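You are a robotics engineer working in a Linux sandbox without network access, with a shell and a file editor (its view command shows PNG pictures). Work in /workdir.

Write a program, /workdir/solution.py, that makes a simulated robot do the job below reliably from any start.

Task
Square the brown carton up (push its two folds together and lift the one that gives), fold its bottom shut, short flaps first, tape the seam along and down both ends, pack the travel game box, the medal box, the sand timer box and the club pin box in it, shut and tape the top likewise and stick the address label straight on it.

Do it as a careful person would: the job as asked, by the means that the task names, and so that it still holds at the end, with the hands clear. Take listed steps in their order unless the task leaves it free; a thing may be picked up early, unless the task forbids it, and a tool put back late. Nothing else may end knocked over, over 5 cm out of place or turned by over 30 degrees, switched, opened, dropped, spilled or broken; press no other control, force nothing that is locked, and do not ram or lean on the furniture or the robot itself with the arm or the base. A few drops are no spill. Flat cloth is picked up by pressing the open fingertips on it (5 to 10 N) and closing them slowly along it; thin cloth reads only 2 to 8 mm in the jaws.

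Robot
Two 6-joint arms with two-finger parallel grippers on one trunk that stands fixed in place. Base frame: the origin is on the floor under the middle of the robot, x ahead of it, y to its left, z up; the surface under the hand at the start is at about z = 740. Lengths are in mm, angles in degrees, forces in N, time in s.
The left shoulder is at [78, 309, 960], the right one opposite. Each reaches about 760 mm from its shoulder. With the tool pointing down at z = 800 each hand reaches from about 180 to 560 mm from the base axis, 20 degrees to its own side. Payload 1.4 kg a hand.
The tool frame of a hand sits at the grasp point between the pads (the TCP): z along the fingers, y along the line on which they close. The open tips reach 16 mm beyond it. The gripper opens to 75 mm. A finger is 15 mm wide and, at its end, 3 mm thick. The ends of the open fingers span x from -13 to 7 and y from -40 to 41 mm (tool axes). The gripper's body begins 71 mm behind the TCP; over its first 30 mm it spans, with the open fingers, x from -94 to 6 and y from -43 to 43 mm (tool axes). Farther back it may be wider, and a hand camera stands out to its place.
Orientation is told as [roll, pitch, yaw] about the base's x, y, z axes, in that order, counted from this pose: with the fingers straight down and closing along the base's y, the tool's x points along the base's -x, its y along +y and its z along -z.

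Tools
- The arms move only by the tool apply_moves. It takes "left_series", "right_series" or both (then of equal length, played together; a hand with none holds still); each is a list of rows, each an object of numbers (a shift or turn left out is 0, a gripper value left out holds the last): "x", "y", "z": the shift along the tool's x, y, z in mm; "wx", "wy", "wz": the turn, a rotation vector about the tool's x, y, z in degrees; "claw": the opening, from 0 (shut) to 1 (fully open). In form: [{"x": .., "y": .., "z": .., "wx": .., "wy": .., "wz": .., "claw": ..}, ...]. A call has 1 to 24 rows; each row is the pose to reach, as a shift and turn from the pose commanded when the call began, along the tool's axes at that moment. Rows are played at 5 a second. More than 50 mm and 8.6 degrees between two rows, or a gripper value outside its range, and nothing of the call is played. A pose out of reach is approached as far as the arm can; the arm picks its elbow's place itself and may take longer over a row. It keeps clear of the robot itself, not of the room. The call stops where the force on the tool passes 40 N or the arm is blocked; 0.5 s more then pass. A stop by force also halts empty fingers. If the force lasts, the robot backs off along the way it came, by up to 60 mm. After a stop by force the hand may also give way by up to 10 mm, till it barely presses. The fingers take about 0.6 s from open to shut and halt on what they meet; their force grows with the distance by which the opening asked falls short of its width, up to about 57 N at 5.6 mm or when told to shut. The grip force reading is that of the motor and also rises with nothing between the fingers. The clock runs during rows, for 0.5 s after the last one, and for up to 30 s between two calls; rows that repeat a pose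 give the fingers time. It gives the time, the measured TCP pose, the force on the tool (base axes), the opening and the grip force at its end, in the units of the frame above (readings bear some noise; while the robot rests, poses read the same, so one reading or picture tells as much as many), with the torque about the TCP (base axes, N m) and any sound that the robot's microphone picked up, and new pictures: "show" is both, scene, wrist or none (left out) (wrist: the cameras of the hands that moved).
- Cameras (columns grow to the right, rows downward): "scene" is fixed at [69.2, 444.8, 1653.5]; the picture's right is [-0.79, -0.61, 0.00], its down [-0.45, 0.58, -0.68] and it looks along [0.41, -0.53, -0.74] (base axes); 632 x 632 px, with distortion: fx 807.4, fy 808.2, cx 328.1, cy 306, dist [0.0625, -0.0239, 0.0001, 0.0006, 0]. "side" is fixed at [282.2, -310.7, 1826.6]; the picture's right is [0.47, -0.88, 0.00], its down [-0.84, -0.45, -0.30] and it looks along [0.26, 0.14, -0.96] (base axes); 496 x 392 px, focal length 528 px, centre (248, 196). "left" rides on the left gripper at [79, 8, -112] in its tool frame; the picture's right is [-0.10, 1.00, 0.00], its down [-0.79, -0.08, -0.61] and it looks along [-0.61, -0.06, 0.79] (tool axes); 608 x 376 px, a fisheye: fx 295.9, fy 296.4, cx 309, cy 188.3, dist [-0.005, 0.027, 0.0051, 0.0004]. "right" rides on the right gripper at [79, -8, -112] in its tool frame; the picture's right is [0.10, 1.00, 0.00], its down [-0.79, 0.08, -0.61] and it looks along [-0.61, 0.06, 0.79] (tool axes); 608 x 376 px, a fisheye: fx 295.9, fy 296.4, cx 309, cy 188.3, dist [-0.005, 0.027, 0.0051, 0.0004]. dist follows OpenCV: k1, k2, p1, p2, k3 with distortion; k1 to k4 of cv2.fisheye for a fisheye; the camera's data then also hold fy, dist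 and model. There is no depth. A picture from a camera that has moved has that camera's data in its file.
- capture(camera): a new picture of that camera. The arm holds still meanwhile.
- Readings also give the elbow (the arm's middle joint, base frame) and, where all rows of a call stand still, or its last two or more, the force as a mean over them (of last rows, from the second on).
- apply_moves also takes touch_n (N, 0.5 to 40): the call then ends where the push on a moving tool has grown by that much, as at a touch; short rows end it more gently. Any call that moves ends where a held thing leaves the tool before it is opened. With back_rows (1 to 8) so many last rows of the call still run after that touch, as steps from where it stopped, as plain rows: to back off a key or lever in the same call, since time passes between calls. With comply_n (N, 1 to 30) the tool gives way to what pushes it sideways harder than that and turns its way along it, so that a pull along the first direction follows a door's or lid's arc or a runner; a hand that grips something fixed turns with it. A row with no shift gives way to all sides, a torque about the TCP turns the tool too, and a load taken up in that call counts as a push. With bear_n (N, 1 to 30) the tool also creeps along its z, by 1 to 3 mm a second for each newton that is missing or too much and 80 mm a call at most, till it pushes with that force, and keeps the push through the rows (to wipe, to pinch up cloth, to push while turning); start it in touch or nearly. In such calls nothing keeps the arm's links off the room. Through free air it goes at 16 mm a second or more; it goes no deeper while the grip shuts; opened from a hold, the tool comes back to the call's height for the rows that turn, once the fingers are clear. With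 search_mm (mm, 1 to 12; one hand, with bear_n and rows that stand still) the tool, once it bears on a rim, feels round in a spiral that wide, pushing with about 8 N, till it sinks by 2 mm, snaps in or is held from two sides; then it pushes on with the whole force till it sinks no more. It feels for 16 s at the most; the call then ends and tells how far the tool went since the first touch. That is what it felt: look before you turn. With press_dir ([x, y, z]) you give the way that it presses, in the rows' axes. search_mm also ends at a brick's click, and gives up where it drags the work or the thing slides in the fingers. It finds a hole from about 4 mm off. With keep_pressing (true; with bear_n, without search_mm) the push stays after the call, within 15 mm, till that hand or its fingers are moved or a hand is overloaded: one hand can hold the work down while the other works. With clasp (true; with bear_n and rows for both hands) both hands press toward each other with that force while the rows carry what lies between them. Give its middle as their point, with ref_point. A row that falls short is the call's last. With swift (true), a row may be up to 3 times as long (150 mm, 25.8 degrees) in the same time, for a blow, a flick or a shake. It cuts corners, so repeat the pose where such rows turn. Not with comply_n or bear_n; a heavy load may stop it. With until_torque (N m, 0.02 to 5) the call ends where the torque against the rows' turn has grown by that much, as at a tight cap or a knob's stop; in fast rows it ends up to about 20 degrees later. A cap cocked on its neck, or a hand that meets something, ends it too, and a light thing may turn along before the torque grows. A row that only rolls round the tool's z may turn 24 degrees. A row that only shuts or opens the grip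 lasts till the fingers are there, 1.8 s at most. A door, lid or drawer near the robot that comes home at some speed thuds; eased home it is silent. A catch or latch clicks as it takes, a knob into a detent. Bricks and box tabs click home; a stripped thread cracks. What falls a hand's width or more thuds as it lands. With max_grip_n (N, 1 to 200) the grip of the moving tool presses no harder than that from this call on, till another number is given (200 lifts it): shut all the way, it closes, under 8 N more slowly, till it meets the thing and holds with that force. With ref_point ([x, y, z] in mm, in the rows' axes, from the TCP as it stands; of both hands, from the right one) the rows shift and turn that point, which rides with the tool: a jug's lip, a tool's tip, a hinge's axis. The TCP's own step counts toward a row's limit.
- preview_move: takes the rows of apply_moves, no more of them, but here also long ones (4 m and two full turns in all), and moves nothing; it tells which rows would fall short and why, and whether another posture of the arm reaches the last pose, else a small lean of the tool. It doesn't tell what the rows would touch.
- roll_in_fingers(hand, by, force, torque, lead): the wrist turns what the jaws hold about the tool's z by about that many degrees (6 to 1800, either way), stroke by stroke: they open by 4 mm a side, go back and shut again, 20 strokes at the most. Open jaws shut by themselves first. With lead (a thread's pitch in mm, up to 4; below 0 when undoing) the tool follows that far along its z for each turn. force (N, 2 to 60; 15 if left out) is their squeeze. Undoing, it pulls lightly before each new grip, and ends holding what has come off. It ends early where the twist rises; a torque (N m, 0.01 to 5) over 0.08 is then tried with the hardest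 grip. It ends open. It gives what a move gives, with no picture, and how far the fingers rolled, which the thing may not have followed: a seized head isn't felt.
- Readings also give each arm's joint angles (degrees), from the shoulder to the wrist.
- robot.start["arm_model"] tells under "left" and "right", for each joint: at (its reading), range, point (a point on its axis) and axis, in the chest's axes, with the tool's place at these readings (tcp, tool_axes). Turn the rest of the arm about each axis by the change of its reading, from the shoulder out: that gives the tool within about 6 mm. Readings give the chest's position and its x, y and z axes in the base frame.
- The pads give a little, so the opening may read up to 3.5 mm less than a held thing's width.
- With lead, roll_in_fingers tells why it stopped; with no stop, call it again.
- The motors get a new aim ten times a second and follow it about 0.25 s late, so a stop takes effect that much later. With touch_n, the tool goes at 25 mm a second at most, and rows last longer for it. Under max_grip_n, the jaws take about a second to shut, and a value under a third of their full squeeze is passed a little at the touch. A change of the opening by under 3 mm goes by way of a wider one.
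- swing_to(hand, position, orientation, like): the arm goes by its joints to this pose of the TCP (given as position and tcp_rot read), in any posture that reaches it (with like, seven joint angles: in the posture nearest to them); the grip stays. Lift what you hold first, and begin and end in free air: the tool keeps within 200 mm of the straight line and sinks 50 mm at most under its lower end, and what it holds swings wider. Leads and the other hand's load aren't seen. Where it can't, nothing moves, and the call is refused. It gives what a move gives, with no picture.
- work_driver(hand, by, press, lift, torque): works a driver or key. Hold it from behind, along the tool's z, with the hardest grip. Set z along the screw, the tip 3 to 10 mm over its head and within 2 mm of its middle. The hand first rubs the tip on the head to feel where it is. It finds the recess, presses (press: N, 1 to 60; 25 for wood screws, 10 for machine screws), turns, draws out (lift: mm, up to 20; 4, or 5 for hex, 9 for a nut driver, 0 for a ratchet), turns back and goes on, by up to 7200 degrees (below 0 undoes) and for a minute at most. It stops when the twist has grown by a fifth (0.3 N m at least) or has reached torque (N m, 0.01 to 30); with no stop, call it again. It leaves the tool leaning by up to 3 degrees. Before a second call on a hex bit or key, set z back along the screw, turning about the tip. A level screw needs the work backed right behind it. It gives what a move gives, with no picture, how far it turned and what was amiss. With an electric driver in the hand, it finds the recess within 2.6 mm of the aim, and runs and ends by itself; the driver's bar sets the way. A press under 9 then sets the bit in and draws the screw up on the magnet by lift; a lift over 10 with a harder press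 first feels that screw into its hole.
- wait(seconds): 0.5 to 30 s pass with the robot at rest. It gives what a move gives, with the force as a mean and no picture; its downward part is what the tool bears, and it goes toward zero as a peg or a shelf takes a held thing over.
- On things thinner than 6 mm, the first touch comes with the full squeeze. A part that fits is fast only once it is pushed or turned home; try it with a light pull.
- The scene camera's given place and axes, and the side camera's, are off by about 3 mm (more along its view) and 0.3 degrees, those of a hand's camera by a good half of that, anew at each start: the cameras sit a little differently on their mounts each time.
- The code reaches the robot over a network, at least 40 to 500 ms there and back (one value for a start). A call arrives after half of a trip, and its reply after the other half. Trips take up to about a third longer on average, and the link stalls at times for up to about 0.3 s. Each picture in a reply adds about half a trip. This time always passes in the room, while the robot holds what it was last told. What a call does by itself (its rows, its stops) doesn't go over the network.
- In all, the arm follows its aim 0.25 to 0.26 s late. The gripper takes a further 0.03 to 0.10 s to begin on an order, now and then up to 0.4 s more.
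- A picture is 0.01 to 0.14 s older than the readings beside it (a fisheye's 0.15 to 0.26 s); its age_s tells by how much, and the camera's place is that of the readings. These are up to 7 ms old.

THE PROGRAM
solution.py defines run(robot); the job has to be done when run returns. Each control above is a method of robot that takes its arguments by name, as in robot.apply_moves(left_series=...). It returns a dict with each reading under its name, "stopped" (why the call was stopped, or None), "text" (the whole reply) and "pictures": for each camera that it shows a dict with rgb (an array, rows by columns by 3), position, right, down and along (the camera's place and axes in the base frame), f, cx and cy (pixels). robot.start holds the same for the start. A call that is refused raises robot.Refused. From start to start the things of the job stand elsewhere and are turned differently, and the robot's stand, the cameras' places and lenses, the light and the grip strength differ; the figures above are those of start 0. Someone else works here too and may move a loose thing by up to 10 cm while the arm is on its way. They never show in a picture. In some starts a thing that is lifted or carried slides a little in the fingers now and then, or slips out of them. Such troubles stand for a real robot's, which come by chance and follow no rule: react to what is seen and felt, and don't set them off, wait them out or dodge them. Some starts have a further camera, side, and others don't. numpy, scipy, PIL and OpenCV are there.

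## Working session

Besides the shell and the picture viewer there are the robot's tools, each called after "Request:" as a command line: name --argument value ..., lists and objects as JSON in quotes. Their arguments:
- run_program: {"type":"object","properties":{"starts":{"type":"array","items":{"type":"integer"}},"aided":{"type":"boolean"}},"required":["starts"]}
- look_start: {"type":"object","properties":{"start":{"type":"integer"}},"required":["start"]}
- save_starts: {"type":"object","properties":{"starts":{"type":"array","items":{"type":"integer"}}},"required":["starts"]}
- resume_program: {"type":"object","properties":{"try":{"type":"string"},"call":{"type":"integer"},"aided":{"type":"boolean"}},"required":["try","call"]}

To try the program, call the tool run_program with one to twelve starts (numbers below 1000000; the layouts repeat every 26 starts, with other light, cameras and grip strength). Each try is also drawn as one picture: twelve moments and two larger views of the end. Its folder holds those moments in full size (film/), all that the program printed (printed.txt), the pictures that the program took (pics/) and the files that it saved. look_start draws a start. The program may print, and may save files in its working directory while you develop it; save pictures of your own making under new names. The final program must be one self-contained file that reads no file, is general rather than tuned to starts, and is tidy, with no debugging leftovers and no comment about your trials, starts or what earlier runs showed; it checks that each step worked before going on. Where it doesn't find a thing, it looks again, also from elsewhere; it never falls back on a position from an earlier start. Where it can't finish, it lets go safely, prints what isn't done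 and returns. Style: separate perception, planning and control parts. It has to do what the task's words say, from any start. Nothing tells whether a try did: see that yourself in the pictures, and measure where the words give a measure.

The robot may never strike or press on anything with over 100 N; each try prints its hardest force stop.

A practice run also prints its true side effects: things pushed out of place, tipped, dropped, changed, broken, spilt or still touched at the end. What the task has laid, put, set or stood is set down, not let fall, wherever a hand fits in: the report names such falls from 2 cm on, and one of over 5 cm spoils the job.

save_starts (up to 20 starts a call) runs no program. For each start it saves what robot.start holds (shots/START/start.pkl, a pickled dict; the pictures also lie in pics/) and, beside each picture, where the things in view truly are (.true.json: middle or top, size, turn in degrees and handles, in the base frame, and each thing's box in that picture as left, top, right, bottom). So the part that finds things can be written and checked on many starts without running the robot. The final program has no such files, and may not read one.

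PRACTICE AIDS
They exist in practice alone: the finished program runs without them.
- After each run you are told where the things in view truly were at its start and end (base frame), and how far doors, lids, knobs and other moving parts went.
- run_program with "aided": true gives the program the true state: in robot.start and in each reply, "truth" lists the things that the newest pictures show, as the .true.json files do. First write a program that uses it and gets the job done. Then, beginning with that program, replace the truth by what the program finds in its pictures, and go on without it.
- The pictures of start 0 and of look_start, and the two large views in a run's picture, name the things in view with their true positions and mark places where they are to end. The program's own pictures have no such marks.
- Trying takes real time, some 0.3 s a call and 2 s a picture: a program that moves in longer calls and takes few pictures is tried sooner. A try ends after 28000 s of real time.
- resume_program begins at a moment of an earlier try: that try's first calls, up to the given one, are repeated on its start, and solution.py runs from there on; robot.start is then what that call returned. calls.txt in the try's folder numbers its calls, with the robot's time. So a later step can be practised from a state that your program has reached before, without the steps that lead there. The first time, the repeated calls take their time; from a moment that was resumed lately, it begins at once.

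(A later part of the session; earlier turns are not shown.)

```bash
cd /workdir; cat p/y_steps.py
```

```text
# =============================================================================
# THE JOB: its steps
# =============================================================================
class Job(Workplace):
    def __init__(self, robot):
        super().__init__(robot)
        self.place = self.spot = None                        # where the carton is worked on, and where it is turned
        self.rolls = self.seams = 0
        self.labelling = None

    def flap(self, wall):
        return self.carton.angles[wall, UPPER]

    def lay_out(self):
        """Choose where to work, clear that part of the table, and bring the flat carton to where it can be squared."""
        fixed = self.boxes(CARTON, *Item.SIZES)
        if self.place is None:
            place = work_place(self.carton, self.things[LABEL], self.table, fixed)
            self.place, self.spot = place, turning_place(place, self.table, fixed)
        for _ in range(5):
            flat, stop = squaring_place(self.carton, self.spot, self.table, fixed)
            #D log("place", *[(c.centre[:2], round(c.yaw)) for c in (self.place, self.spot, flat, stop)])
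            self.clear(track(self.carton, stop)[:-1] + track(stop, flat) + squaring_zones(flat, self.spot)
                       + turning_zones(self.spot) + [work_zone(self.place), shadow(self.place)])
            if apart(flat, self.carton) < 0.1:
                return
            self.slide(stop)
        raise Trouble("the flat carton does not get to its place")

    def slide(self, goal):
        """Draw the carton to a place with two fingertips on its top."""
        arms, plan = self.arms, Slide(self.carton, goal, self.boxes(CARTON))
        self.approach(CARTON, {hand: plan.aim(hand, self.carton).off(plan.above * Z) for hand in HANDS}, dict.fromkeys(HANDS, 0))
        start, end = self.carton, between(self.carton, goal, 1)
        arms.move({hand: [plan.aim(hand, start).off(3 * Z), plan.aim(hand, start)] for hand in HANDS}, step=12, rest=1)
        self.things[CARTON], self.doubts[CARTON] = end, [start, between(start, end, 0.7)]
        count = math.ceil(apart(start, end) / 40)
        for k in range(count + 1):
            here, there = between(start, end, min(k, count - 1) / count), between(start, end, min(k + 1, count) / count)
            arms.servo({hand: plan.aim(hand, there, here) for hand in HANDS}, 10, firm=False)
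        arms.move({hand: [plan.aim(hand, end).off(up * Z) for up in (0, plan.above)] for hand in HANDS}, step=15)
        self.observe(CARTON)

    def drag(self, goal, walls):
        """Draw the standing carton to a place by one of these walls' flaps."""
        arms, plan = self.arms, Dragging(self.carton, goal, walls, self.boxes(CARTON))
        hand = plan.hand
        self.watch(self.carton.centre, [OTHER[hand]], aside=45, span=380)
        self.approach(CARTON, {hand: plan.aim(self.carton, plan.ABOVE)}, {hand: plan.OPENING}, cameras=HANDS)
        start, end = self.carton, between(self.carton, goal, 1)
        beyond = between(start, end, 1.08)
        arms.settle({hand: plan.aim(start, plan.ABOVE - 10)}, within=3)
        arms.move({hand: plan.aim(start)}, step=15)
        arms.grip(hand, 0, 25)
        self.things[CARTON], self.doubts[CARTON] = end, [start]
        arms.move({hand: [plan.aim(between(start, beyond, share), 2) for share in (0, 0.25, 0.5, 0.75, 1)]}, step=12, spin=4)
        arms.servo({hand: plan.aim(beyond)})
        arms.grip(hand, plan.OPENING)
        arms.move({hand: plan.aim(end, plan.ABOVE)}, step=20)
        self.observe(CARTON, {} if self.seams else {"skew": range(74, 107, 8)})

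    def draw(self, goal):
        """Draw the squared carton to a place: by a flap if one stands upright, or else by its top."""
        self.clear([work_zone(goal)])
        upright = [wall for wall in WALLS if not self.carton.lying and abs(self.flap(wall)) < 15]
        if upright:
            self.drag(goal, upright)
        else:
            self.slide(goal)

    def bring(self, goal, within=40.0):
        """Have the squared carton at a place."""
        for _ in range(3):
            if apart(self.carton, goal) >= within:
                self.draw(goal)
        if apart(self.carton, goal) >= within:
            raise Trouble("the carton does not get to its place")

    def square(self):
        """Push the folds together, lift the one that gives, and bend the walls past square so that they stay."""
        if self.carton.flat:
            self.lay_out()
        arms, plan = self.arms, Squaring(self.carton, self.boxes(CARTON))
        skew = self.carton.angles["skew"]
        outward = {hand: -SIDE[hand] * self.carton.T[:3, 0] for hand in HANDS}
        self.approach(CARTON, {hand: plan.aim(hand, self.carton, skew).off(14 * outward[hand] + 40 * Z) for hand in HANDS},
                      dict.fromkeys(HANDS, 0))
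        carton = self.carton

        def aims(skew, share=1.0, back=(0.0, 0.0), up=0.0):
            shifts = {"left": back[0] * outward["left"], "right": back[1] * outward["right"] + up * Z}
            planned = {hand: plan.aim(hand, carton, skew, share) for hand in HANDS}
            return {hand: aim._replace(T=shifted(aim.T, shifts[hand])) for hand, aim in planned.items()}

        def through(stages, **options):
            arms.move({hand: [stage[hand] for stage in stages] for hand in HANDS}, **options)

        beside = aims(skew, 0, (10, 16))
        arms.settle({hand: aim.off(8 * Z) for hand, aim in beside.items()}, within=2.5)
        if carton.flat:
            arms.move({hand: touch(apply(aim.T, TIP) * [1, 1, 0] + TABLE * Z, aim.T[:3, :3], -Z, 3) for hand, aim in beside.items()},
                      step=6, rest=2)
            #D log("   rise", [round(arms.point(hand)[2] - TABLE, 1) for hand in HANDS], plan.style)
            arms.feel(HANDS, TABLE)
        through([{hand: aim.off(3 * Z) for hand, aim in stage.items()} for stage in (beside, aims(skew, 0, (0, 16)))], step=6)
        self.doubts[CARTON] = [carton.skewed(60)]
        first = [skew] + [angle for angle in plan.FORCES[0] if skew + 2 < angle <= plan.OPEN]
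        for up, share in ((0, 1.0), (-2, 1.1), (1.5, 1.2)):
            arms.move(aims(skew, 0, (0, 16), up), step=8)
            arms.settle({"right": aims(skew, 0, (0, 16), up)["right"]}, within=1)
            through([aims(skew, 0, (0, -9), up)], step=6, rest=1)
            through([aims(angle, share, up=up) for angle in first[:2]], step=6, rest=3)
            through([aims(angle, share, up=up) for angle in first[1:] or first], step=8)
            #D log("   square", up, *[(arms.miss(h), arms.push(h)) for h in HANDS])
            if arms.miss("right") @ outward["left"] < 10:
                break
            through([aims(angle, 0.5, up=up) for angle in first[::-1]], step=10)
        else:
            raise Trouble("the carton does not open")
        through([aims(angle) for angle in (*plan.FORCES[0], plan.BACKED) if angle > first[-1]], step=9)
        #D log("   backed", *[(arms.miss(h), arms.push(h)) for h in HANDS])
        arms.move({"left": [arms.aim["left"].off(0 * Z), arms.aim["left"].off(70 * outward["left"] + 60 * Z)]}, step=20)
        arms.move({"right": [aims(angle)["right"] for angle in range(plan.BACKED + 5, plan.OVER + 1, 5)]}, step=14)
        #D log("   over", arms.miss("right"), arms.push("right"))
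        arms.wait(40)
        arms.move({"right": [aims(angle, 0.5)["right"] for angle in range(plan.OVER, 90, -5)]}, step=14)
        arms.move({"right": [arms.aim["right"].off(shift) for shift in (12 * outward["right"] + 2 * Z, 30 * outward["right"] + 35 * Z)]}, step=8)
        self.things[CARTON], self.doubts[CARTON] = carton.skewed(88), [carton]
        self.watch(self.carton.centre)
        self.observe(CARTON, {"skew": ANY_SKEW})
        if self.carton.angles["skew"] < 80:
            raise Trouble("the carton does not stay square")

    def roll(self):
        """Clasp the carton, give it a quarter turn and set it down at the turning place; or first draw it there."""
        try:
            arms, plan = self.arms, Clasping(self.carton, self.spot, self.boxes(CARTON), taped=self.seams > 0)
        except Trouble:
            self.clear(turning_zones(self.spot) + [work_zone(self.place)])
            return self.draw(self.spot)
        self.approach(CARTON, {hand: plan.aim(hand, self.carton, back=30) for hand in HANDS}, plan.opening)
        start, path = self.carton, rolling(self.carton, self.spot)
        arms.settle({hand: plan.aim(hand, start, back=8) for hand in HANDS}, within=2.5)
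        arms.move({hand: [plan.aim(hand, start, back=-2), plan.aim(hand, start, 1)] for hand in HANDS}, step=5)
        #D log("   clasp", [plan.R[h].T.ravel() for h in HANDS], *[(arms.miss(h), arms.push(h)) for h in HANDS])
        end = between(start.rolled(), self.spot, 1)
        self.things[CARTON], self.doubts[CARTON] = end, [start, between(start, end, 1)]
        for first, last in ((1, 2), (2, 5), (5, 8), (8, 11), (11, 14)):
            arms.servo({hand: [plan.aim(hand, place, 1, lifted=True) for place in path[first:last]] for hand in HANDS}, 15, 0.5, firm=False)
            #D if last in (2, 8, 14): arms.look("scene"); log("   roll", last, *[arms.miss(h) for h in HANDS], path[last - 1].centre, truth_of(CARTON))
        low = path[-1].changed(T=shifted(path[-1].T, 2 * Z))
        arms.move({hand: [plan.aim(hand, low, 1), plan.aim(hand, low, back=4), plan.aim(hand, low, back=30)] for hand in HANDS}, step=10)
        self.observe(CARTON, {} if self.seams else {"skew": range(58, 125, 8)})
        self.rolls += self.carton.lying != start.lying

    def turn(self, rolls):
        """Roll the carton on until it has made this many quarter turns."""
        for _ in range(6):
            if self.rolls < rolls:
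                self.roll()
        if self.rolls < rolls:
            raise Trouble("the carton does not turn over")

    def true_up(self):
        """Clasp the standing carton and shear it past square, so that it springs back square."""
        arms, plan = self.arms, Folding(self.carton, SHORT, self.boxes(CARTON), floppy=True)
        self.approach(CARTON, plan.clasp(self.carton, back=25), plan.opening, {"skew": ANY_SKEW})
        carton, skew = self.carton, self.carton.angles["skew"]
        over = 90 + 0.8 * (90 - skew - np.clip(90 - skew, -5, 5))
        arms.settle(plan.clasp(carton, back=8), within=2.5)
        for angle, force in ((skew, 0), (skew, 2), ((skew + over) / 2, 2.5), (over, 2.5), (over, 2.5), (90, 2), (90, 0)):
            arms.servo(plan.clasp(carton.sheared(angle), force), firm=False)
        self.things[CARTON], self.doubts[CARTON] = carton.sheared(90), [carton]
        arms.move(plan.clasp(self.carton, back=25), step=12)
        self.observe(CARTON, {"skew": ANY_SKEW})

    def fold(self, walls):
        """Fold two opposite flaps so far that they stay well inward."""
        if min(map(self.flap, walls)) > 35:
            return
        floppy = walls == SHORT and not self.seams
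        self.bring(self.spot if floppy else self.place, 40 if floppy else 25)
        for _ in range(3):
            if floppy and abs(self.carton.angles["skew"] - 90) > 5.5:
                self.true_up()
        arms, plan = self.arms, Folding(self.carton, walls, self.boxes(CARTON), floppy)
        pushers = [hand for hand in (OTHER[plan.fork], plan.fork) if self.flap(plan.wall[hand]) <= 35]
        self.approach(CARTON, plan.aims(pushers[0], self.carton, 0, back=25), plan.opening, flaps(walls))
        for pusher in pushers:
            self.push_flap(plan, pusher, floppy)
        arms.move({hand: arms.aim[hand].off(-15 * self.carton.flap_point(wall, 0, 0)[2] + 25 * Z) for hand, wall in plan.wall.items()}, 15)
        self.watch(lid_point(self.carton, 0, 0))
        self.observe(CARTON, flaps(walls))
        if min(map(self.flap, walls)) <= 35:
            raise Trouble("a flap does not stay folded")

    def push_flap(self, plan, pusher, floppy):
        arms, carton, wall = self.arms, self.carton, plan.wall[pusher]
        start = self.flap(wall)
        arms.bias.update(dict.fromkeys(HANDS, 0 * Z))
        arms.servo(plan.aims(pusher, carton, min(start, 0), back=18), step=15)
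        arms.servo(plan.aims(pusher, carton, start, back=4))
        arms.servo(plan.aims(pusher, carton, start + 3, 0.5))
        angle = start + 8
        for _ in range(18):
            if floppy:
                carton = carton.sheared((carton.angles["skew"] + 90) / 2)
            misses = arms.servo(plan.aims(pusher, carton, angle, min(1, 0.5 + (angle - start) / 30)))
            #D log("   fold", round(angle), *[(misses[h], arms.push(h)) for h in HANDS])
            if angle >= plan.last:
                break
            if misses[pusher] @ carton.flap_point(wall, angle, 0)[2] < 6:
                angle = min(plan.last, angle + (7 if angle < 20 else 11))
        arms.wait(5)
        #D arms.look("scene"); log("      ", truth_of(CARTON))
        back = [plan.aims(pusher, carton, a) for a in np.arange(angle, 19, -10)] + [plan.aims(pusher, carton, 0, back=18)]
        arms.move({hand: [both[hand] for both in back] for hand in HANDS}, step=15, rest=1)
        self.things[CARTON] = carton.folded([wall], 0.58 * angle)

    def crease(self, wall):
        """Pinch a short flap to its wall, so that it stays level."""
        arms, plan = self.arms, Creasing(self.carton, wall, self.boxes(CARTON))
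        hand = plan.hand
        self.approach(CARTON, {hand: plan.aim(self.carton, plan.ABOVE, plan.WIDE, 8)}, {hand: plan.WIDE})
        carton = self.carton
        arms.settle({hand: plan.aim(carton, plan.ABOVE - 10, plan.WIDE, 8)})
        for height, force in ((25, 3), (0, 5), (-20, 5), (-plan.DEPTH, 4)):
            arms.servo({hand: plan.aim(carton, height, plan.WIDE, 8 if height >= 0 else 4, force)}, 10, 0.5)
            #D log("   crease", height, arms.miss(hand), arms.push(hand))
        for opening, force in ((50, 3), (36, 2), (24, 1), (plan.NARROW, 0)):
            arms.move({hand: plan.aim(carton, -plan.DEPTH, opening, 3.5, force)}, rest=1, openings={hand: opening}, max_grip_n=25)
        #D log("   pinch", arms.miss(hand), arms.push(hand), arms.opening(hand)); arms.look("scene"); log("      ", truth_of(CARTON))
        arms.wait(3)
        arms.move({hand: plan.aim(carton, -plan.DEPTH, 40, 6)}, rest=1, openings={hand: 40}, max_grip_n=200)
        arms.move({hand: plan.aim(carton, plan.ABOVE, 40, 8)}, step=15)
        self.things[CARTON] = carton.folded([wall], 92)

    def fold_short_flaps(self):
        self.fold(SHORT)
        for wall in SHORT:
            if self.flap(wall) < 84:
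                self.crease(wall)
        self.watch(lid_point(self.carton, 0, 0))
        self.observe(CARTON, flaps(SHORT))
        if min(map(self.flap, SHORT)) < 80:
            raise Trouble("a short flap does not stay down")

    def right_gun(self):
        """If the gun has fallen on an edge or on its back, lay it down as it should lie."""
        for _ in range(4):
            if self.things[GUN].upright:
                return
            self.carry(GUN, righting(self.things[GUN], self.table, self.boxes(GUN)), spare=FULL_OPENING)
            self.search(GUN)
        raise Trouble("the tape gun does not lie down")

    def ready_gun(self):
        """Have the gun lie so that the right hand can take it for taping."""
        self.right_gun()
        gun = self.things[GUN]
        q = joint_angles("right", shifted(gun.T @ TAPING_GRASP, np.outer((0, 50), Z)))
        if joint_margin(q).min() < 6 or room_of("right", q, working_shape("right", 50), self.boxes(GUN)).min() < 5:
            self.shift(GUN, turning_gun(gun, self.table, self.boxes(GUN), [work_zone(self.place)]))

    def tape(self):
        """Hold the long flaps down, and run the gun up one end, along the seam and down the other end."""
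        arms = self.arms
        self.ready_gun()
        self.bring(self.place)
        plan = Holding(self.carton, self.boxes(CARTON))
        self.watch(lid_point(self.carton, 0, 0), ["right"])
        self.approach(CARTON, {"left": plan.across(self.carton, 70)}, {"left": plan.OPENING}, cameras=HANDS)
        carton = self.carton
        arms.settle({"left": plan.across(carton, 62)})
        for up, force in ((45, 1), (30, 4), (15, 6), (4, 8), (0, plan.FORCE)):
            arms.servo({"left": plan.across(carton, up, force)}, gain=0.5, firm=False)
        #D log("   hold", arms.miss("left"), arms.push("left"))
        self.doubts[CARTON], self.things[CARTON] = [carton], carton.folded(WALLS, 90)
        self.observe(CARTON, flaps(LONG, range(60, 101, 4)))
        if min(map(self.flap, LONG)) < 78:
            raise Trouble("the long flaps do not go down")
        carton = self.things[CARTON] = self.carton.folded(WALLS, 90)
        self.pick(GUN, "right", TAPING_GRASP, Gun.HANDLE_WIDTH)
        self.check_grasp("right")
        whole = self.lay_tape(plan, carton)
        self.watch(lid_point(carton, 0, 0), ["left"], aside=45, span=380)
        self.observe(CARTON, cameras=("scene", "left"))
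        if not whole or not shows_tape(self.carton, arms.look("scene", "left")):
            raise Trouble("the tape does not hold the lid from end to end")
        self.seams += 1

    def lay_tape(self, plan, carton):
        """Lay one strip, and tell whether it ran uncut from well down one end to well down the other."""
        arms, wall = self.arms, 4.9

        def roller(*place):
            return roller_aim(carton, self.held["right"].grasp, *place)

        def stroke(*places, **options):
            arms.servo({"right": [roller(*place) for place in places]}, 6, 0.6, firm=False, spin=4, **options)
            #D log("   tape", places[-1], arms.miss("right"), arms.push("right"), arms.miss("left"))

        beside = [(20, 12, 0), (60, 12, 0), (100, 12, 0), (103, 17, 30), (110, 17, 52), (132, 12, 52), (126, -60, 52), (130, -60, 35)]
        gun_arm = whole_arm("right", joint_angles("right", np.array([roller(*place).T for place in beside])), arms.shape("right"))
        plan.plan_aside(carton, self.boxes(CARTON), np.vstack(gun_arm))
        arms.travel("right", roller(-170, -55, 0), self.boxes())
        self.check_grasp("right")
        arms.settle({"right": roller(-145, -55, 0)})
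        arms.sounds = ""                                     # tape rips as it comes off the roll, and snaps as it is cut
        stroke((-130, -55, 0), (-126, -55, 0, (wall, 0)), rest=2)
        stroke((-126, -30, 0, (wall, 1)))
        cuts = arms.sounds.count("snap")
        stroke((-126, -8, 0, (4, 1)), (-126, 5, 0, (0, 1)), (-124, 24, 0, (0, 1)), rest=1)
        if "rip" not in arms.sounds:
            raise Trouble("the tape does not take on the carton's end")
        self.check_grasp("right")
        stroke((-100, 24, 0, (1, 0)), (-95, 12.5, 0, (1, 0)), (-95, 12.5, 0, (1, -6)), rest=1)
        for along in (-60, -20, 20):
            stroke((along, 12.5, 0, (1, -6)))
        held = arms.aim["left"]
        arms.move({"left": [held.off(0 * Z), held.off(14 * Z)]}, step=10)
        arms.travel("left", plan.aside(carton, 25), self.boxes(), 0)
        stroke((60, 12.5, 0, (1, -6)))
        arms.servo({"left": plan.aside(carton, 10)})
        arms.move({"left": [plan.aside(carton), plan.aside(carton, 0, plan.FORCE)]}, step=8, rest=1)
        stroke((80, 12.5, 0, (1, -6)))
        stroke((100, 12.5, 0, (1, -6)))
        stroke((100, 12.5, 0), (101, 18, 0))
        self.check_grasp("right")
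        stroke((104, 18, 52))
        self.check_grasp("right")
        stroke((112, 17, 52), (132, 12, 52), (132, -15, 52), rest=1)
        stroke((126, -15, 52), (126, -15, 52, (-wall, 0)))
        stroke((126, -30, 52, (-wall, -1)))
        whole, lean = arms.sounds.count("snap") == cuts, 50
        stroke((126, -45, 52, (-wall, -1)))
        stroke((126, -62, 52, (-wall, -1)))
        while arms.sounds.rfind("snap") < arms.sounds.rfind("rip"):
            lean -= 5
            if lean < 10:
                raise Trouble("the tape does not cut")
            stroke((126 + max(0, 37 - lean) * 0.35, -62, lean, (-wall, 0)))
        arms.move({"right": [roller(140, -62, lean), roller(170, -55, lean), roller(170, 50, lean)]}, step=12)
        held = arms.aim["left"]
        arms.move({"left": [held.off(0 * Z), held.off(20 * Z)]}, step=12)
        return whole

    def put_gun_down(self):
        if "right" in self.held:
            self.withdraw("left")
            self.put_back("right")
        self.right_gun()

    def pack(self, name):
        """Put an item in its slot, by way of other places on the table if no hand can do it at once."""
        self.bring(self.place)
        for _ in range(4):
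            item = self.things[name]
            inside = np.all(np.abs(apply(inv(self.carton.T), item.centre)[:2]) < [LENGTH / 2, WIDTH / 2])
            try:
                transfer, final = packing(item, self.carton, self.packed, self.table, self.boxes(name, CARTON))
            except Trouble:
                if not inside or name in self.lost:
                    raise
                break
            #D log("   packing", transfer.hand, final, round(transfer.cost), transfer.path[-1][:3, 3])
            if not final:
                self.shift(name, transfer)
                continue
            self.carry(name, transfer, spare=8, into=CARTON)
            if self.observe(name, cameras=("scene", "side", transfer.hand)) < 60:
                break
        else:
            raise Trouble(f"the {name} does not get into its slot")
        self.packed[name] = self.things.pop(name)

    def return_gun(self):
        home = self.homes[GUN]
        for _ in range(4):
            self.right_gun()
            gun = self.things[GUN]
            if distance(gun.T, home.T) < 36 and angle_between(gun.T, home.T) < 23:
                return
            self.shift(GUN, homing(gun, home, self.boxes(GUN)))
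        raise Trouble("the tape gun does not get back to its place")

    def take_label(self):
        """Take the label from the feeder by its free end."""
        self.bring(self.place)
        arms, plan = self.arms, Labelling(self.things[LABEL], self.carton, self.boxes(LABEL, CARTON))
        self.watch(self.things[LABEL].centre, ["right"])
        self.approach(LABEL, {"left": plan.take(self.things[LABEL].T, 45)}, {"left": plan.OPENING}, cameras=HANDS)
        label = self.things[LABEL]
        arms.settle({"left": plan.take(label.T, 28)})
        arms.move({"left": plan.take(label.T)}, step=8, rest=2)
        arms.grip("left", 0)
        arms.move({"left": [plan.take(shifted(label.T, up * Z), back) for up, back in ((20, 4), (45, 24), (75, 35))]}, step=6)
        grasp = inv(label.T) @ plan.take(label.T).T
        in_hand, views = label.changed(T=arms.tool("left") @ inv(plan.straight_grasp)), arms.look("scene", "right")
        #D log("   label in hand", shows_label(in_hand, views), shows_label(label, views), truth_of(LABEL))
        if shows_label(label, views) > max(0.5, shows_label(in_hand, views)):
            self.lost.add(LABEL)
            raise Trouble("the label is still on the feeder")
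        self.labelling, self.held["left"] = plan, Held(LABEL, grasp, 0.0)
        arms.load["left"] = Load(placed(inv(grasp), body(label) + [0, 0, -8, 0]))

    def lay_label(self):
        """Lay the label's far end on the lid, press it there, and let go of the free end."""
        arms, plan = self.arms, self.labelling
        self.approach(CARTON, {"right": plan.press(self.carton, 30, 0, 55), "left": plan.lay(self.carton, 70)}, dict.fromkeys(HANDS, 0))
        carton = self.carton
        arms.settle({"left": plan.lay(carton, 48, -6), "right": plan.press(carton, 30, 0, 55)})
        arms.move({"left": [plan.lay(carton, 33, -6), plan.lay(carton, 8)]}, step=6, rest=1)
        self.dab(plan, carton, 30, 0, lift=False)
        arms.grip("left", 9)
        arms.load["left"] = Load()
        del self.held["left"]

    def press_label(self):
        """Dab the label down all over, and see that it lies straight on the lid."""
        arms, plan, carton = self.arms, self.labelling, self.carton
        if arms.aim["right"].force.any():
            arms.move({"left": plan.lay(carton, 10, 35)}, step=5)
            arms.move({"left": plan.lay(carton, 60, 80)}, step=15)
            arms.move({"right": [plan.press(carton, 30, 0), plan.press(carton, 30, 0, 12)]}, step=8)
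        else:
            self.place_hands({"right": plan.press(carton, 30, 0, 30)}, {"right": 0})
        for along, across in ((12, 0), (-12, 0), (-36, 0), (-36, 18), (-36, -18), (38, -18), (38, 18)):
            self.dab(plan, carton, along, across)
        self.watch(lid_point(carton, 0, 0), ["right"])
        self.observe(CARTON, cameras=("scene", "right"))
        label = locate([Label(shifted(plan.goal(self.carton), 0.5 * Z))], arms.look("scene", "right"))
        #D log("   label", label and (label.centre, label.yaw), truth_of(LABEL), plan.goal(carton)[:3, 3], carton.yaw)
        if label is None or abs(wrap(label.yaw - self.carton.yaw, 180)) > 10:
            raise Trouble("the label does not lie straight on the lid")

    def dab(self, plan, carton, along, across, lift=True):
        way = [(12, 0), (0, 0), (0, 5), (0, 5), (0, 5), (0, 0), (12, 0)]
        self.arms.move({"right": [plan.press(carton, along, across, *stage) for stage in way[:None if lift else 5]]}, step=10)

    def finish(self):
        for hand in HANDS:
            self.withdraw(hand)

    def recover(self):
        """After a trouble: back off, put down what is held, and look at things anew."""
        for hand in list(self.held):
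            with contextlib.suppress(Trouble):
                self.check_held(hand)
        self.back_off()
        for hand in [hand for hand, held in self.held.items() if held.name != LABEL]:
            with contextlib.suppress(Trouble):
                self.put_back(hand)
        if self.things:
            unsure = {} if self.seams else {"skew": ANY_SKEW}
            self.search(CARTON, {**unsure, **({} if self.carton.lying or self.seams == 2 else flaps(WALLS))})
            for name in self.lost & set(self.things):
                self.search(name)

    def attempt(self, step):
        """Do a step, starting afresh from what is seen each time that it fails."""
        for _ in range(5):
            try:
                return step()
            except (Trouble, ValueError):
                #D log("TROUBLE", " > ".join(f"{f.name}:{f.lineno}" for f in traceback.extract_tb(sys.exc_info()[2])[1:]), sys.exc_info()[1]); Spy.troubles += 1; assert Spy.troubles <= RETRY
                with contextlib.suppress(Trouble, ValueError):
                    self.recover()
        return step()

    def let_go(self):
        """Put down what is held and take the hands clear, as far as that can be done."""
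        with contextlib.suppress(Trouble, ValueError):
            self.back_off()
        for hand, action in itertools.product(HANDS, (self.put_back, self.withdraw)):
            with contextlib.suppress(Trouble, ValueError):
                if hand in self.held or action == self.withdraw:
                    action(hand)

    def steps(self):
        def shut(end):
            return [(f"fold the short flaps of the {end}", self.fold_short_flaps),
                    (f"fold the long flaps of the {end}", lambda: self.fold(LONG)), (f"tape the {end}", self.tape),
                    ("put the tape gun down", self.put_gun_down)]

        return [("find the things", self.survey), ("square the carton up", self.square),
                ("stand it bottom up", lambda: self.turn(1)), *shut("bottom"), ("turn it over", lambda: self.turn(3)),
                *[(f"pack the {name}", lambda name=name: self.pack(name)) for name in Item.SIZES], *shut("top"),
                ("put the tape gun back", self.return_gun), ("take the label", self.take_label),
                ("lay the label on the lid", self.lay_label), ("press the label on", self.press_label),
                ("take the hands clear", self.finish)]


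def run(robot):
    job = Job(robot)
    steps = job.steps()
    for done, (name, step) in enumerate(steps):
        try:
            job.attempt(step)
        except (Trouble, ValueError) as trouble:
            job.let_go()
            print(f"Could not {name}: {trouble}. Not done: {'; '.join(left for left, _ in steps[done:])}.")
            return
    print("The carton is packed, taped and labelled.")
```

```bash
cd /workdir; cat p/x_job.py
```

```text
# =============================================================================
# THE JOB: looking, picking and placing
# =============================================================================
# Joint angles from which the hands' cameras see the table from many sides. The first of each is its rest.
SURVEY = {
    "left": np.array([[8, -31, 126, 65, 80, -25], [-24, -39, 147, 69, 35, 62], [34, 51, 57, 43, 50, 74],
                      [42, -2, 134, 10, 113, -39], [45, -36, 145, 41, 103, 64]], float),
    "right": np.array([[7, -28, 125, 59, 88, 19], [-4, -22, 131, 42, 55, -25], [-1, -26, 130, 54, 57, 47],
                       [-1, 33, 79, 55, 108, -1], [80, -16, 141, 54, 142, -83]], float)}
UNSEEN = [TRUNK, Box(pose([0, 0, TABLE]), vec(2000, 2000, 100)), Box(pose([1150, 0, TABLE]), vec(500, 2000, 300))]
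ANY_SKEW, ANY_FLAP = range(10, 131, 8), range(-20, 101, 5)
Held = namedtuple("Held", "name grasp width")


def flaps(walls, values=ANY_FLAP):
    return {(wall, UPPER): values for wall in walls}


class Workplace:
    """Keeps track of the things on the table and in the hands."""

    def __init__(self, robot):
        self.calibration = Calibration()
        self.arms = Arms(robot, self.calibration)
        self.table = Table(0.0, None, UNSEEN)
        self.things, self.packed, self.held = {}, {}, {}
        self.doubts = {}                                        # for a thing: other states that it may be in
        self.lost = set()                                       # things that are to be searched for
        self.homes = {}                                         # things as they lay when they were first taken

    @property
    def carton(self):
        return self.things[CARTON]

    def screens(self, *without):
        """The boxes of what stands on the table."""
        without += tuple(held.name for held in self.held.values() if held.name != LABEL)
        return [box for name, thing in self.things.items() if name not in without for box in thing.obstacles()]

    def boxes(self, *without):
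        return [TRUNK, TABLE_TOP] + self.table.walls + self.screens(*without)

    def look_around(self, offset):
        """Views of the table from many sides, with the arms' joints off their usual angles by this much."""
        def visit(hand, q):
            self.arms.travel(hand, Aim(Posture(hand, q).tool), UNSEEN, opening=0)

        for hand in HANDS:
            visit(hand, SURVEY[hand][0] + offset)
        views = self.arms.look("scene", "side", *HANDS)
        for hand in HANDS:
            for q in SURVEY[hand][1:]:
                visit(hand, q + offset)
                views += self.arms.look(hand)
            visit(hand, SURVEY[hand][0])
        return views

    def survey(self):
        """Learn the arms' and cameras' errors, and find everything."""
        for offset in (0, 8, -8):
            views = self.look_around(offset * vec(1, 0, 0, 0, 1, 3))
            things = {CARTON: calibrate(views)}
            for names in ((GUN, LABEL), Item.SIZES) if things[CARTON] else ():
                screens = [box for thing in things.values() if thing for box in thing.obstacles()] * (GUN in things)
                things.update({name: find(name, views, screens) for name in names})
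            #D for name, thing in things.items(): log(name, thing and (thing.centre, round(thing.yaw, 1)))
            if all(things.values()):
                break
        else:
            raise Trouble("not to be seen: " + ", ".join(name for name, thing in things.items() if not thing))
        self.things = dict(zip(things, learn_from(list(things.values()), [thing.spread() for thing in things.values()], views)))
        self.table = find_table(views, self.screens())
        #D log("edge", self.table.edge, "walls", [int(w.T[0, 3] - 155) for w in self.table.walls], self.calibration.of("left")[:12], self.calibration.of("right")[:12])

    def watch(self, target, hands=HANDS, aside=30.0, span=330.0):
        """Take those of the hands that are empty to where their cameras see a place."""
        for hand in (hand for hand in hands if hand not in self.held):
            way = mix(level(heading(target - ARM_BASE[hand]) - SIDE[hand] * aside), -Z, 50)
            aim = viewpoint(hand, target, way, span, self.arms.joints(hand), self.boxes(), self.arms.balls(OTHER[hand]))
            self.place_hands({hand: aim}, {hand: FULL_OPENING})

    def withdraw(self, hand):
        """Take a hand back to its own side."""
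        self.arms.travel(hand, Aim(Posture(hand, PARKED).tool), self.boxes())

    def observe(self, name, loose=None, cameras=("scene", *HANDS)):
        """Find a thing anew, and tell how far it is from where it was expected."""
        known, views, screens = self.things[name], self.arms.look(*cameras), self.screens(name)
        found = locate([known, *self.doubts.get(name, [])], views, screens, loose)
        #D log("   truth", truth_of(name))
        if found is None:
            self.lost.add(name)
            raise Trouble(f"the {name} is not where it was")
        self.lost.discard(name)
        if not any(self.arms.aim[hand].force.any() for hand in HANDS):
            found, = learn_from([found], [found.spread(loose or ())], views, screens)
            #D log(f"   learnt {found.centre} {found.yaw:.1f} {support(found, views, screens)[0]:.2f}", [round(found.angles[k]) for k in loose or ()])
        self.things[name], self.doubts[name] = found, []
        return distance(found.T, known.T) + 2 * abs(wrap(found.yaw - known.yaw))

    def search(self, name, loose=None):
        """Look for a thing from several sides: for the carton near where it was, for others all over the table."""
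        floors = [TABLE, TABLE + 2 * BOARD, *[item.centre[2] + item.rise for item in self.packed.values()]]
        cameras, views = ("scene", "side", *HANDS), []
        for aside, span in ((30, 360), (-5, 420), (60, 420)):
            for hand in HANDS:
                with contextlib.suppress(Trouble):
                    self.watch(self.things[name].centre, [hand], aside, span)
            with contextlib.suppress(Trouble):
                if name == CARTON:
                    return self.observe(name, loose, cameras)
                views += self.arms.look(*cameras)
                found = find(name, views, self.screens(name), floors)
                #D log("   search", found and (found.centre, found.yaw, found.rest[2, :3], getattr(found, "size", "")), truth_of(name))
                if found:
                    self.things[name] = found
                    return self.lost.discard(name)
        raise Trouble(f"the {name} is not to be seen")

    def back_off(self):
        """Stop pressing, and draw each hand back the way that leaves it the most room."""
        arms = self.arms
        arms.let_up()
        for hand in HANDS:
            if hand not in self.held and 2 < arms.opening(hand) < 40:
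                with contextlib.suppress(Stopped):
                    arms.grip(hand, 44)
            T = arms.tool(hand)
            ways = unit(np.array([mix(-T[:3, 2], Z, share) for share in vec(0, 30, 60, 90)]))
            goals = shifted(T, 35 * ways)
            q = joint_angles(hand, goals)
            goals, q = goals[joint_margin(q) > 1], q[joint_margin(q) > 1]
            if len(q):
                room = room_of(hand, q, arms.shape(hand), self.boxes(), arms.balls(OTHER[hand]))
                with contextlib.suppress(Stopped):
                    arms.move({hand: Aim(goals[room.argmax()])}, step=12, rest=1)

    def place_hands(self, aims, openings):
        """Take hands to their aims, each when the other is out of its way."""
        def blocked(hand):
            arm = whole_arm(hand, joint_angles(hand, aims[hand].T), self.arms.shape(hand, openings[hand]))
            return room_to_balls(arm, self.arms.balls(OTHER[hand])) < (15 if len(aims) > 1 else 50)

        def make_way(hand):
            if not self.arms.aim[OTHER[hand]].force.any():
                self.withdraw(OTHER[hand])

        order = sorted(aims, key=blocked)
        if blocked(order[0]):
            make_way(order[0])
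        try:
            for hand in order:
                self.arms.travel(hand, aims[hand], self.boxes(), openings[hand])
        except NoWay:
            make_way(hand)
            for hand in sorted(aims, key=lambda other: other != hand):
                self.arms.travel(hand, aims[hand], self.boxes(), openings[hand])

    def approach(self, name, aims, openings, loose=None, cameras=None):
        """Take hands to their aims near a thing, and make sure that it is still there."""
        self.place_hands(aims, openings)
        if self.observe(name, loose, ("scene", *(cameras or aims))) > 25:
            raise Trouble(f"the {name} has moved")

    def pick(self, name, hand, grasp, width, seize=None):
        arms, seize = self.arms, grasp if seize is None else seize
        turned_by = angle_between(grasp, seize)
        opening = min(FULL_OPENING, width + 26 + turned_by / 2)
        self.approach(name, {hand: Aim(shifted(self.things[name].T @ seize, 50 * Z))}, {hand: opening})
        self.homes.setdefault(name, self.things[name])
        aim = Aim(self.things[name].T @ seize)
        arms.settle({hand: aim.off(36 * Z)})
        arms.move({hand: aim}, step=12, rest=1)
        #D log("   pick miss", arms.miss(hand))
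        if arms.miss(hand)[2] < -7:
            raise Trouble(f"the fingers do not get round the {name}")
        arms.grip(hand, 0, 200 if name == GUN else 30)
        #D log("   width", arms.opening(hand), width)
        if not -6 < arms.opening(hand) - width < 4 + turned_by / 2:
            arms.grip(hand, opening)
            raise Trouble(f"the {name} is not between the fingers")
        self.hold(hand, Held(name, grasp, width))
        arms.move({hand: aim.off(50 * Z)}, step=15)

    def hold(self, hand, held):
        thing, into_tool = self.things[held.name], inv(held.grasp)
        self.held[hand] = held
        self.arms.load[hand] = Load(placed(into_tool, body(thing)), thing.WEIGHT, apply(into_tool, thing.MASS_CENTRE))

    def check_held(self, hand):
        if self.arms.opening(hand) < self.held[hand].width - 8:
            name, grasp, _ = self.held.pop(hand)
            thing, way = self.things[name], (self.arms.tool(hand) @ inv(grasp))[:3, 3] - self.things[name].centre
            self.things[name], self.arms.load[hand] = thing.changed(T=shifted(thing.T, way * [1, 1, 0])), Load()
            self.lost.add(name)
            raise Trouble(f"the {name} has slipped out")

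    def check_grasp(self, hand):
        """See how the held thing sits in the fingers now."""
        self.check_held(hand)
        arms, held = self.arms, self.held[hand]
        thing = self.things[held.name].changed(T=arms.tool(hand) @ inv(held.grasp))
        thing = locate_held(thing, arms.tool(hand), arms.look(hand, bare=True))
        #D log("   truth", truth_of(held.name), "seen", thing and (thing.centre, inv(held.grasp) @ inv(thing.T) @ arms.tool(hand) @ vec(0, 0, 0, 1), rotation_vector(inv(held.grasp) @ inv(thing.T) @ arms.tool(hand))))
        self.hold(hand, held._replace(grasp=inv(thing.T) @ arms.tool(hand)))

    def put(self, hand, path, spare=20.0, into=None):
        """Take the held thing down a path of poses, let it go, and go back the same way. The path may lead into a thing."""
        arms, name = self.arms, self.held[hand].name
        above = {hand: Aim(path[0] @ self.held[hand].grasp)}
        if into:
            path = inv(self.things[into].T) @ path
            self.approach(into, above, {hand: None}, cameras=HANDS)
            path = self.things[into].T @ path
        else:
            self.place_hands(above, {hand: None})
        self.check_grasp(hand)
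        aims = [Aim(T @ self.held[hand].grasp) for T in path]
        arms.settle({hand: aims[0]})
        for aim in aims[1:-1]:
            arms.servo({hand: aim}, step=15)
        arms.move({hand: aims[-1].pressing(-(2.5 + arms.load[hand].weight) * Z)}, step=10, rest=1)
        self.check_held(hand)
        #D log("   put miss", arms.miss(hand))
        self.things[name] = self.things[name].changed(T=path[-1])
        arms.load[hand] = Load()
        arms.move({hand: aims[-1]})
        arms.grip(hand, min(FULL_OPENING, self.held.pop(hand).width + spare))
        arms.move({hand: aims[-2::-1]}, step=15)

    def carry(self, name, transfer, **options):
        self.pick(name, transfer.hand, transfer.grasp, transfer.width, transfer.seize)
        self.put(transfer.hand, transfer.path, **options)

    def shift(self, name, transfer):
        self.carry(name, transfer)
        try:
            self.observe(name, cameras=("scene", transfer.hand))
        except Trouble:
            self.search(name)

    def put_back(self, hand):
        """Put the held thing down where it was taken."""
        T = self.things[self.held[hand].name].T
        self.put(hand, np.array([shifted(T, 45 * Z), T]))

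    def clear(self, zones):
        """Take the items out of some zones."""
        for name in [*Item.SIZES] * 3:
            item = self.things.get(name)
            if item and room_to_boxes(placed(item.T, body(item)), zones) < 0:
                self.shift(name, parking(item, self.table, self.boxes(name), zones))
```

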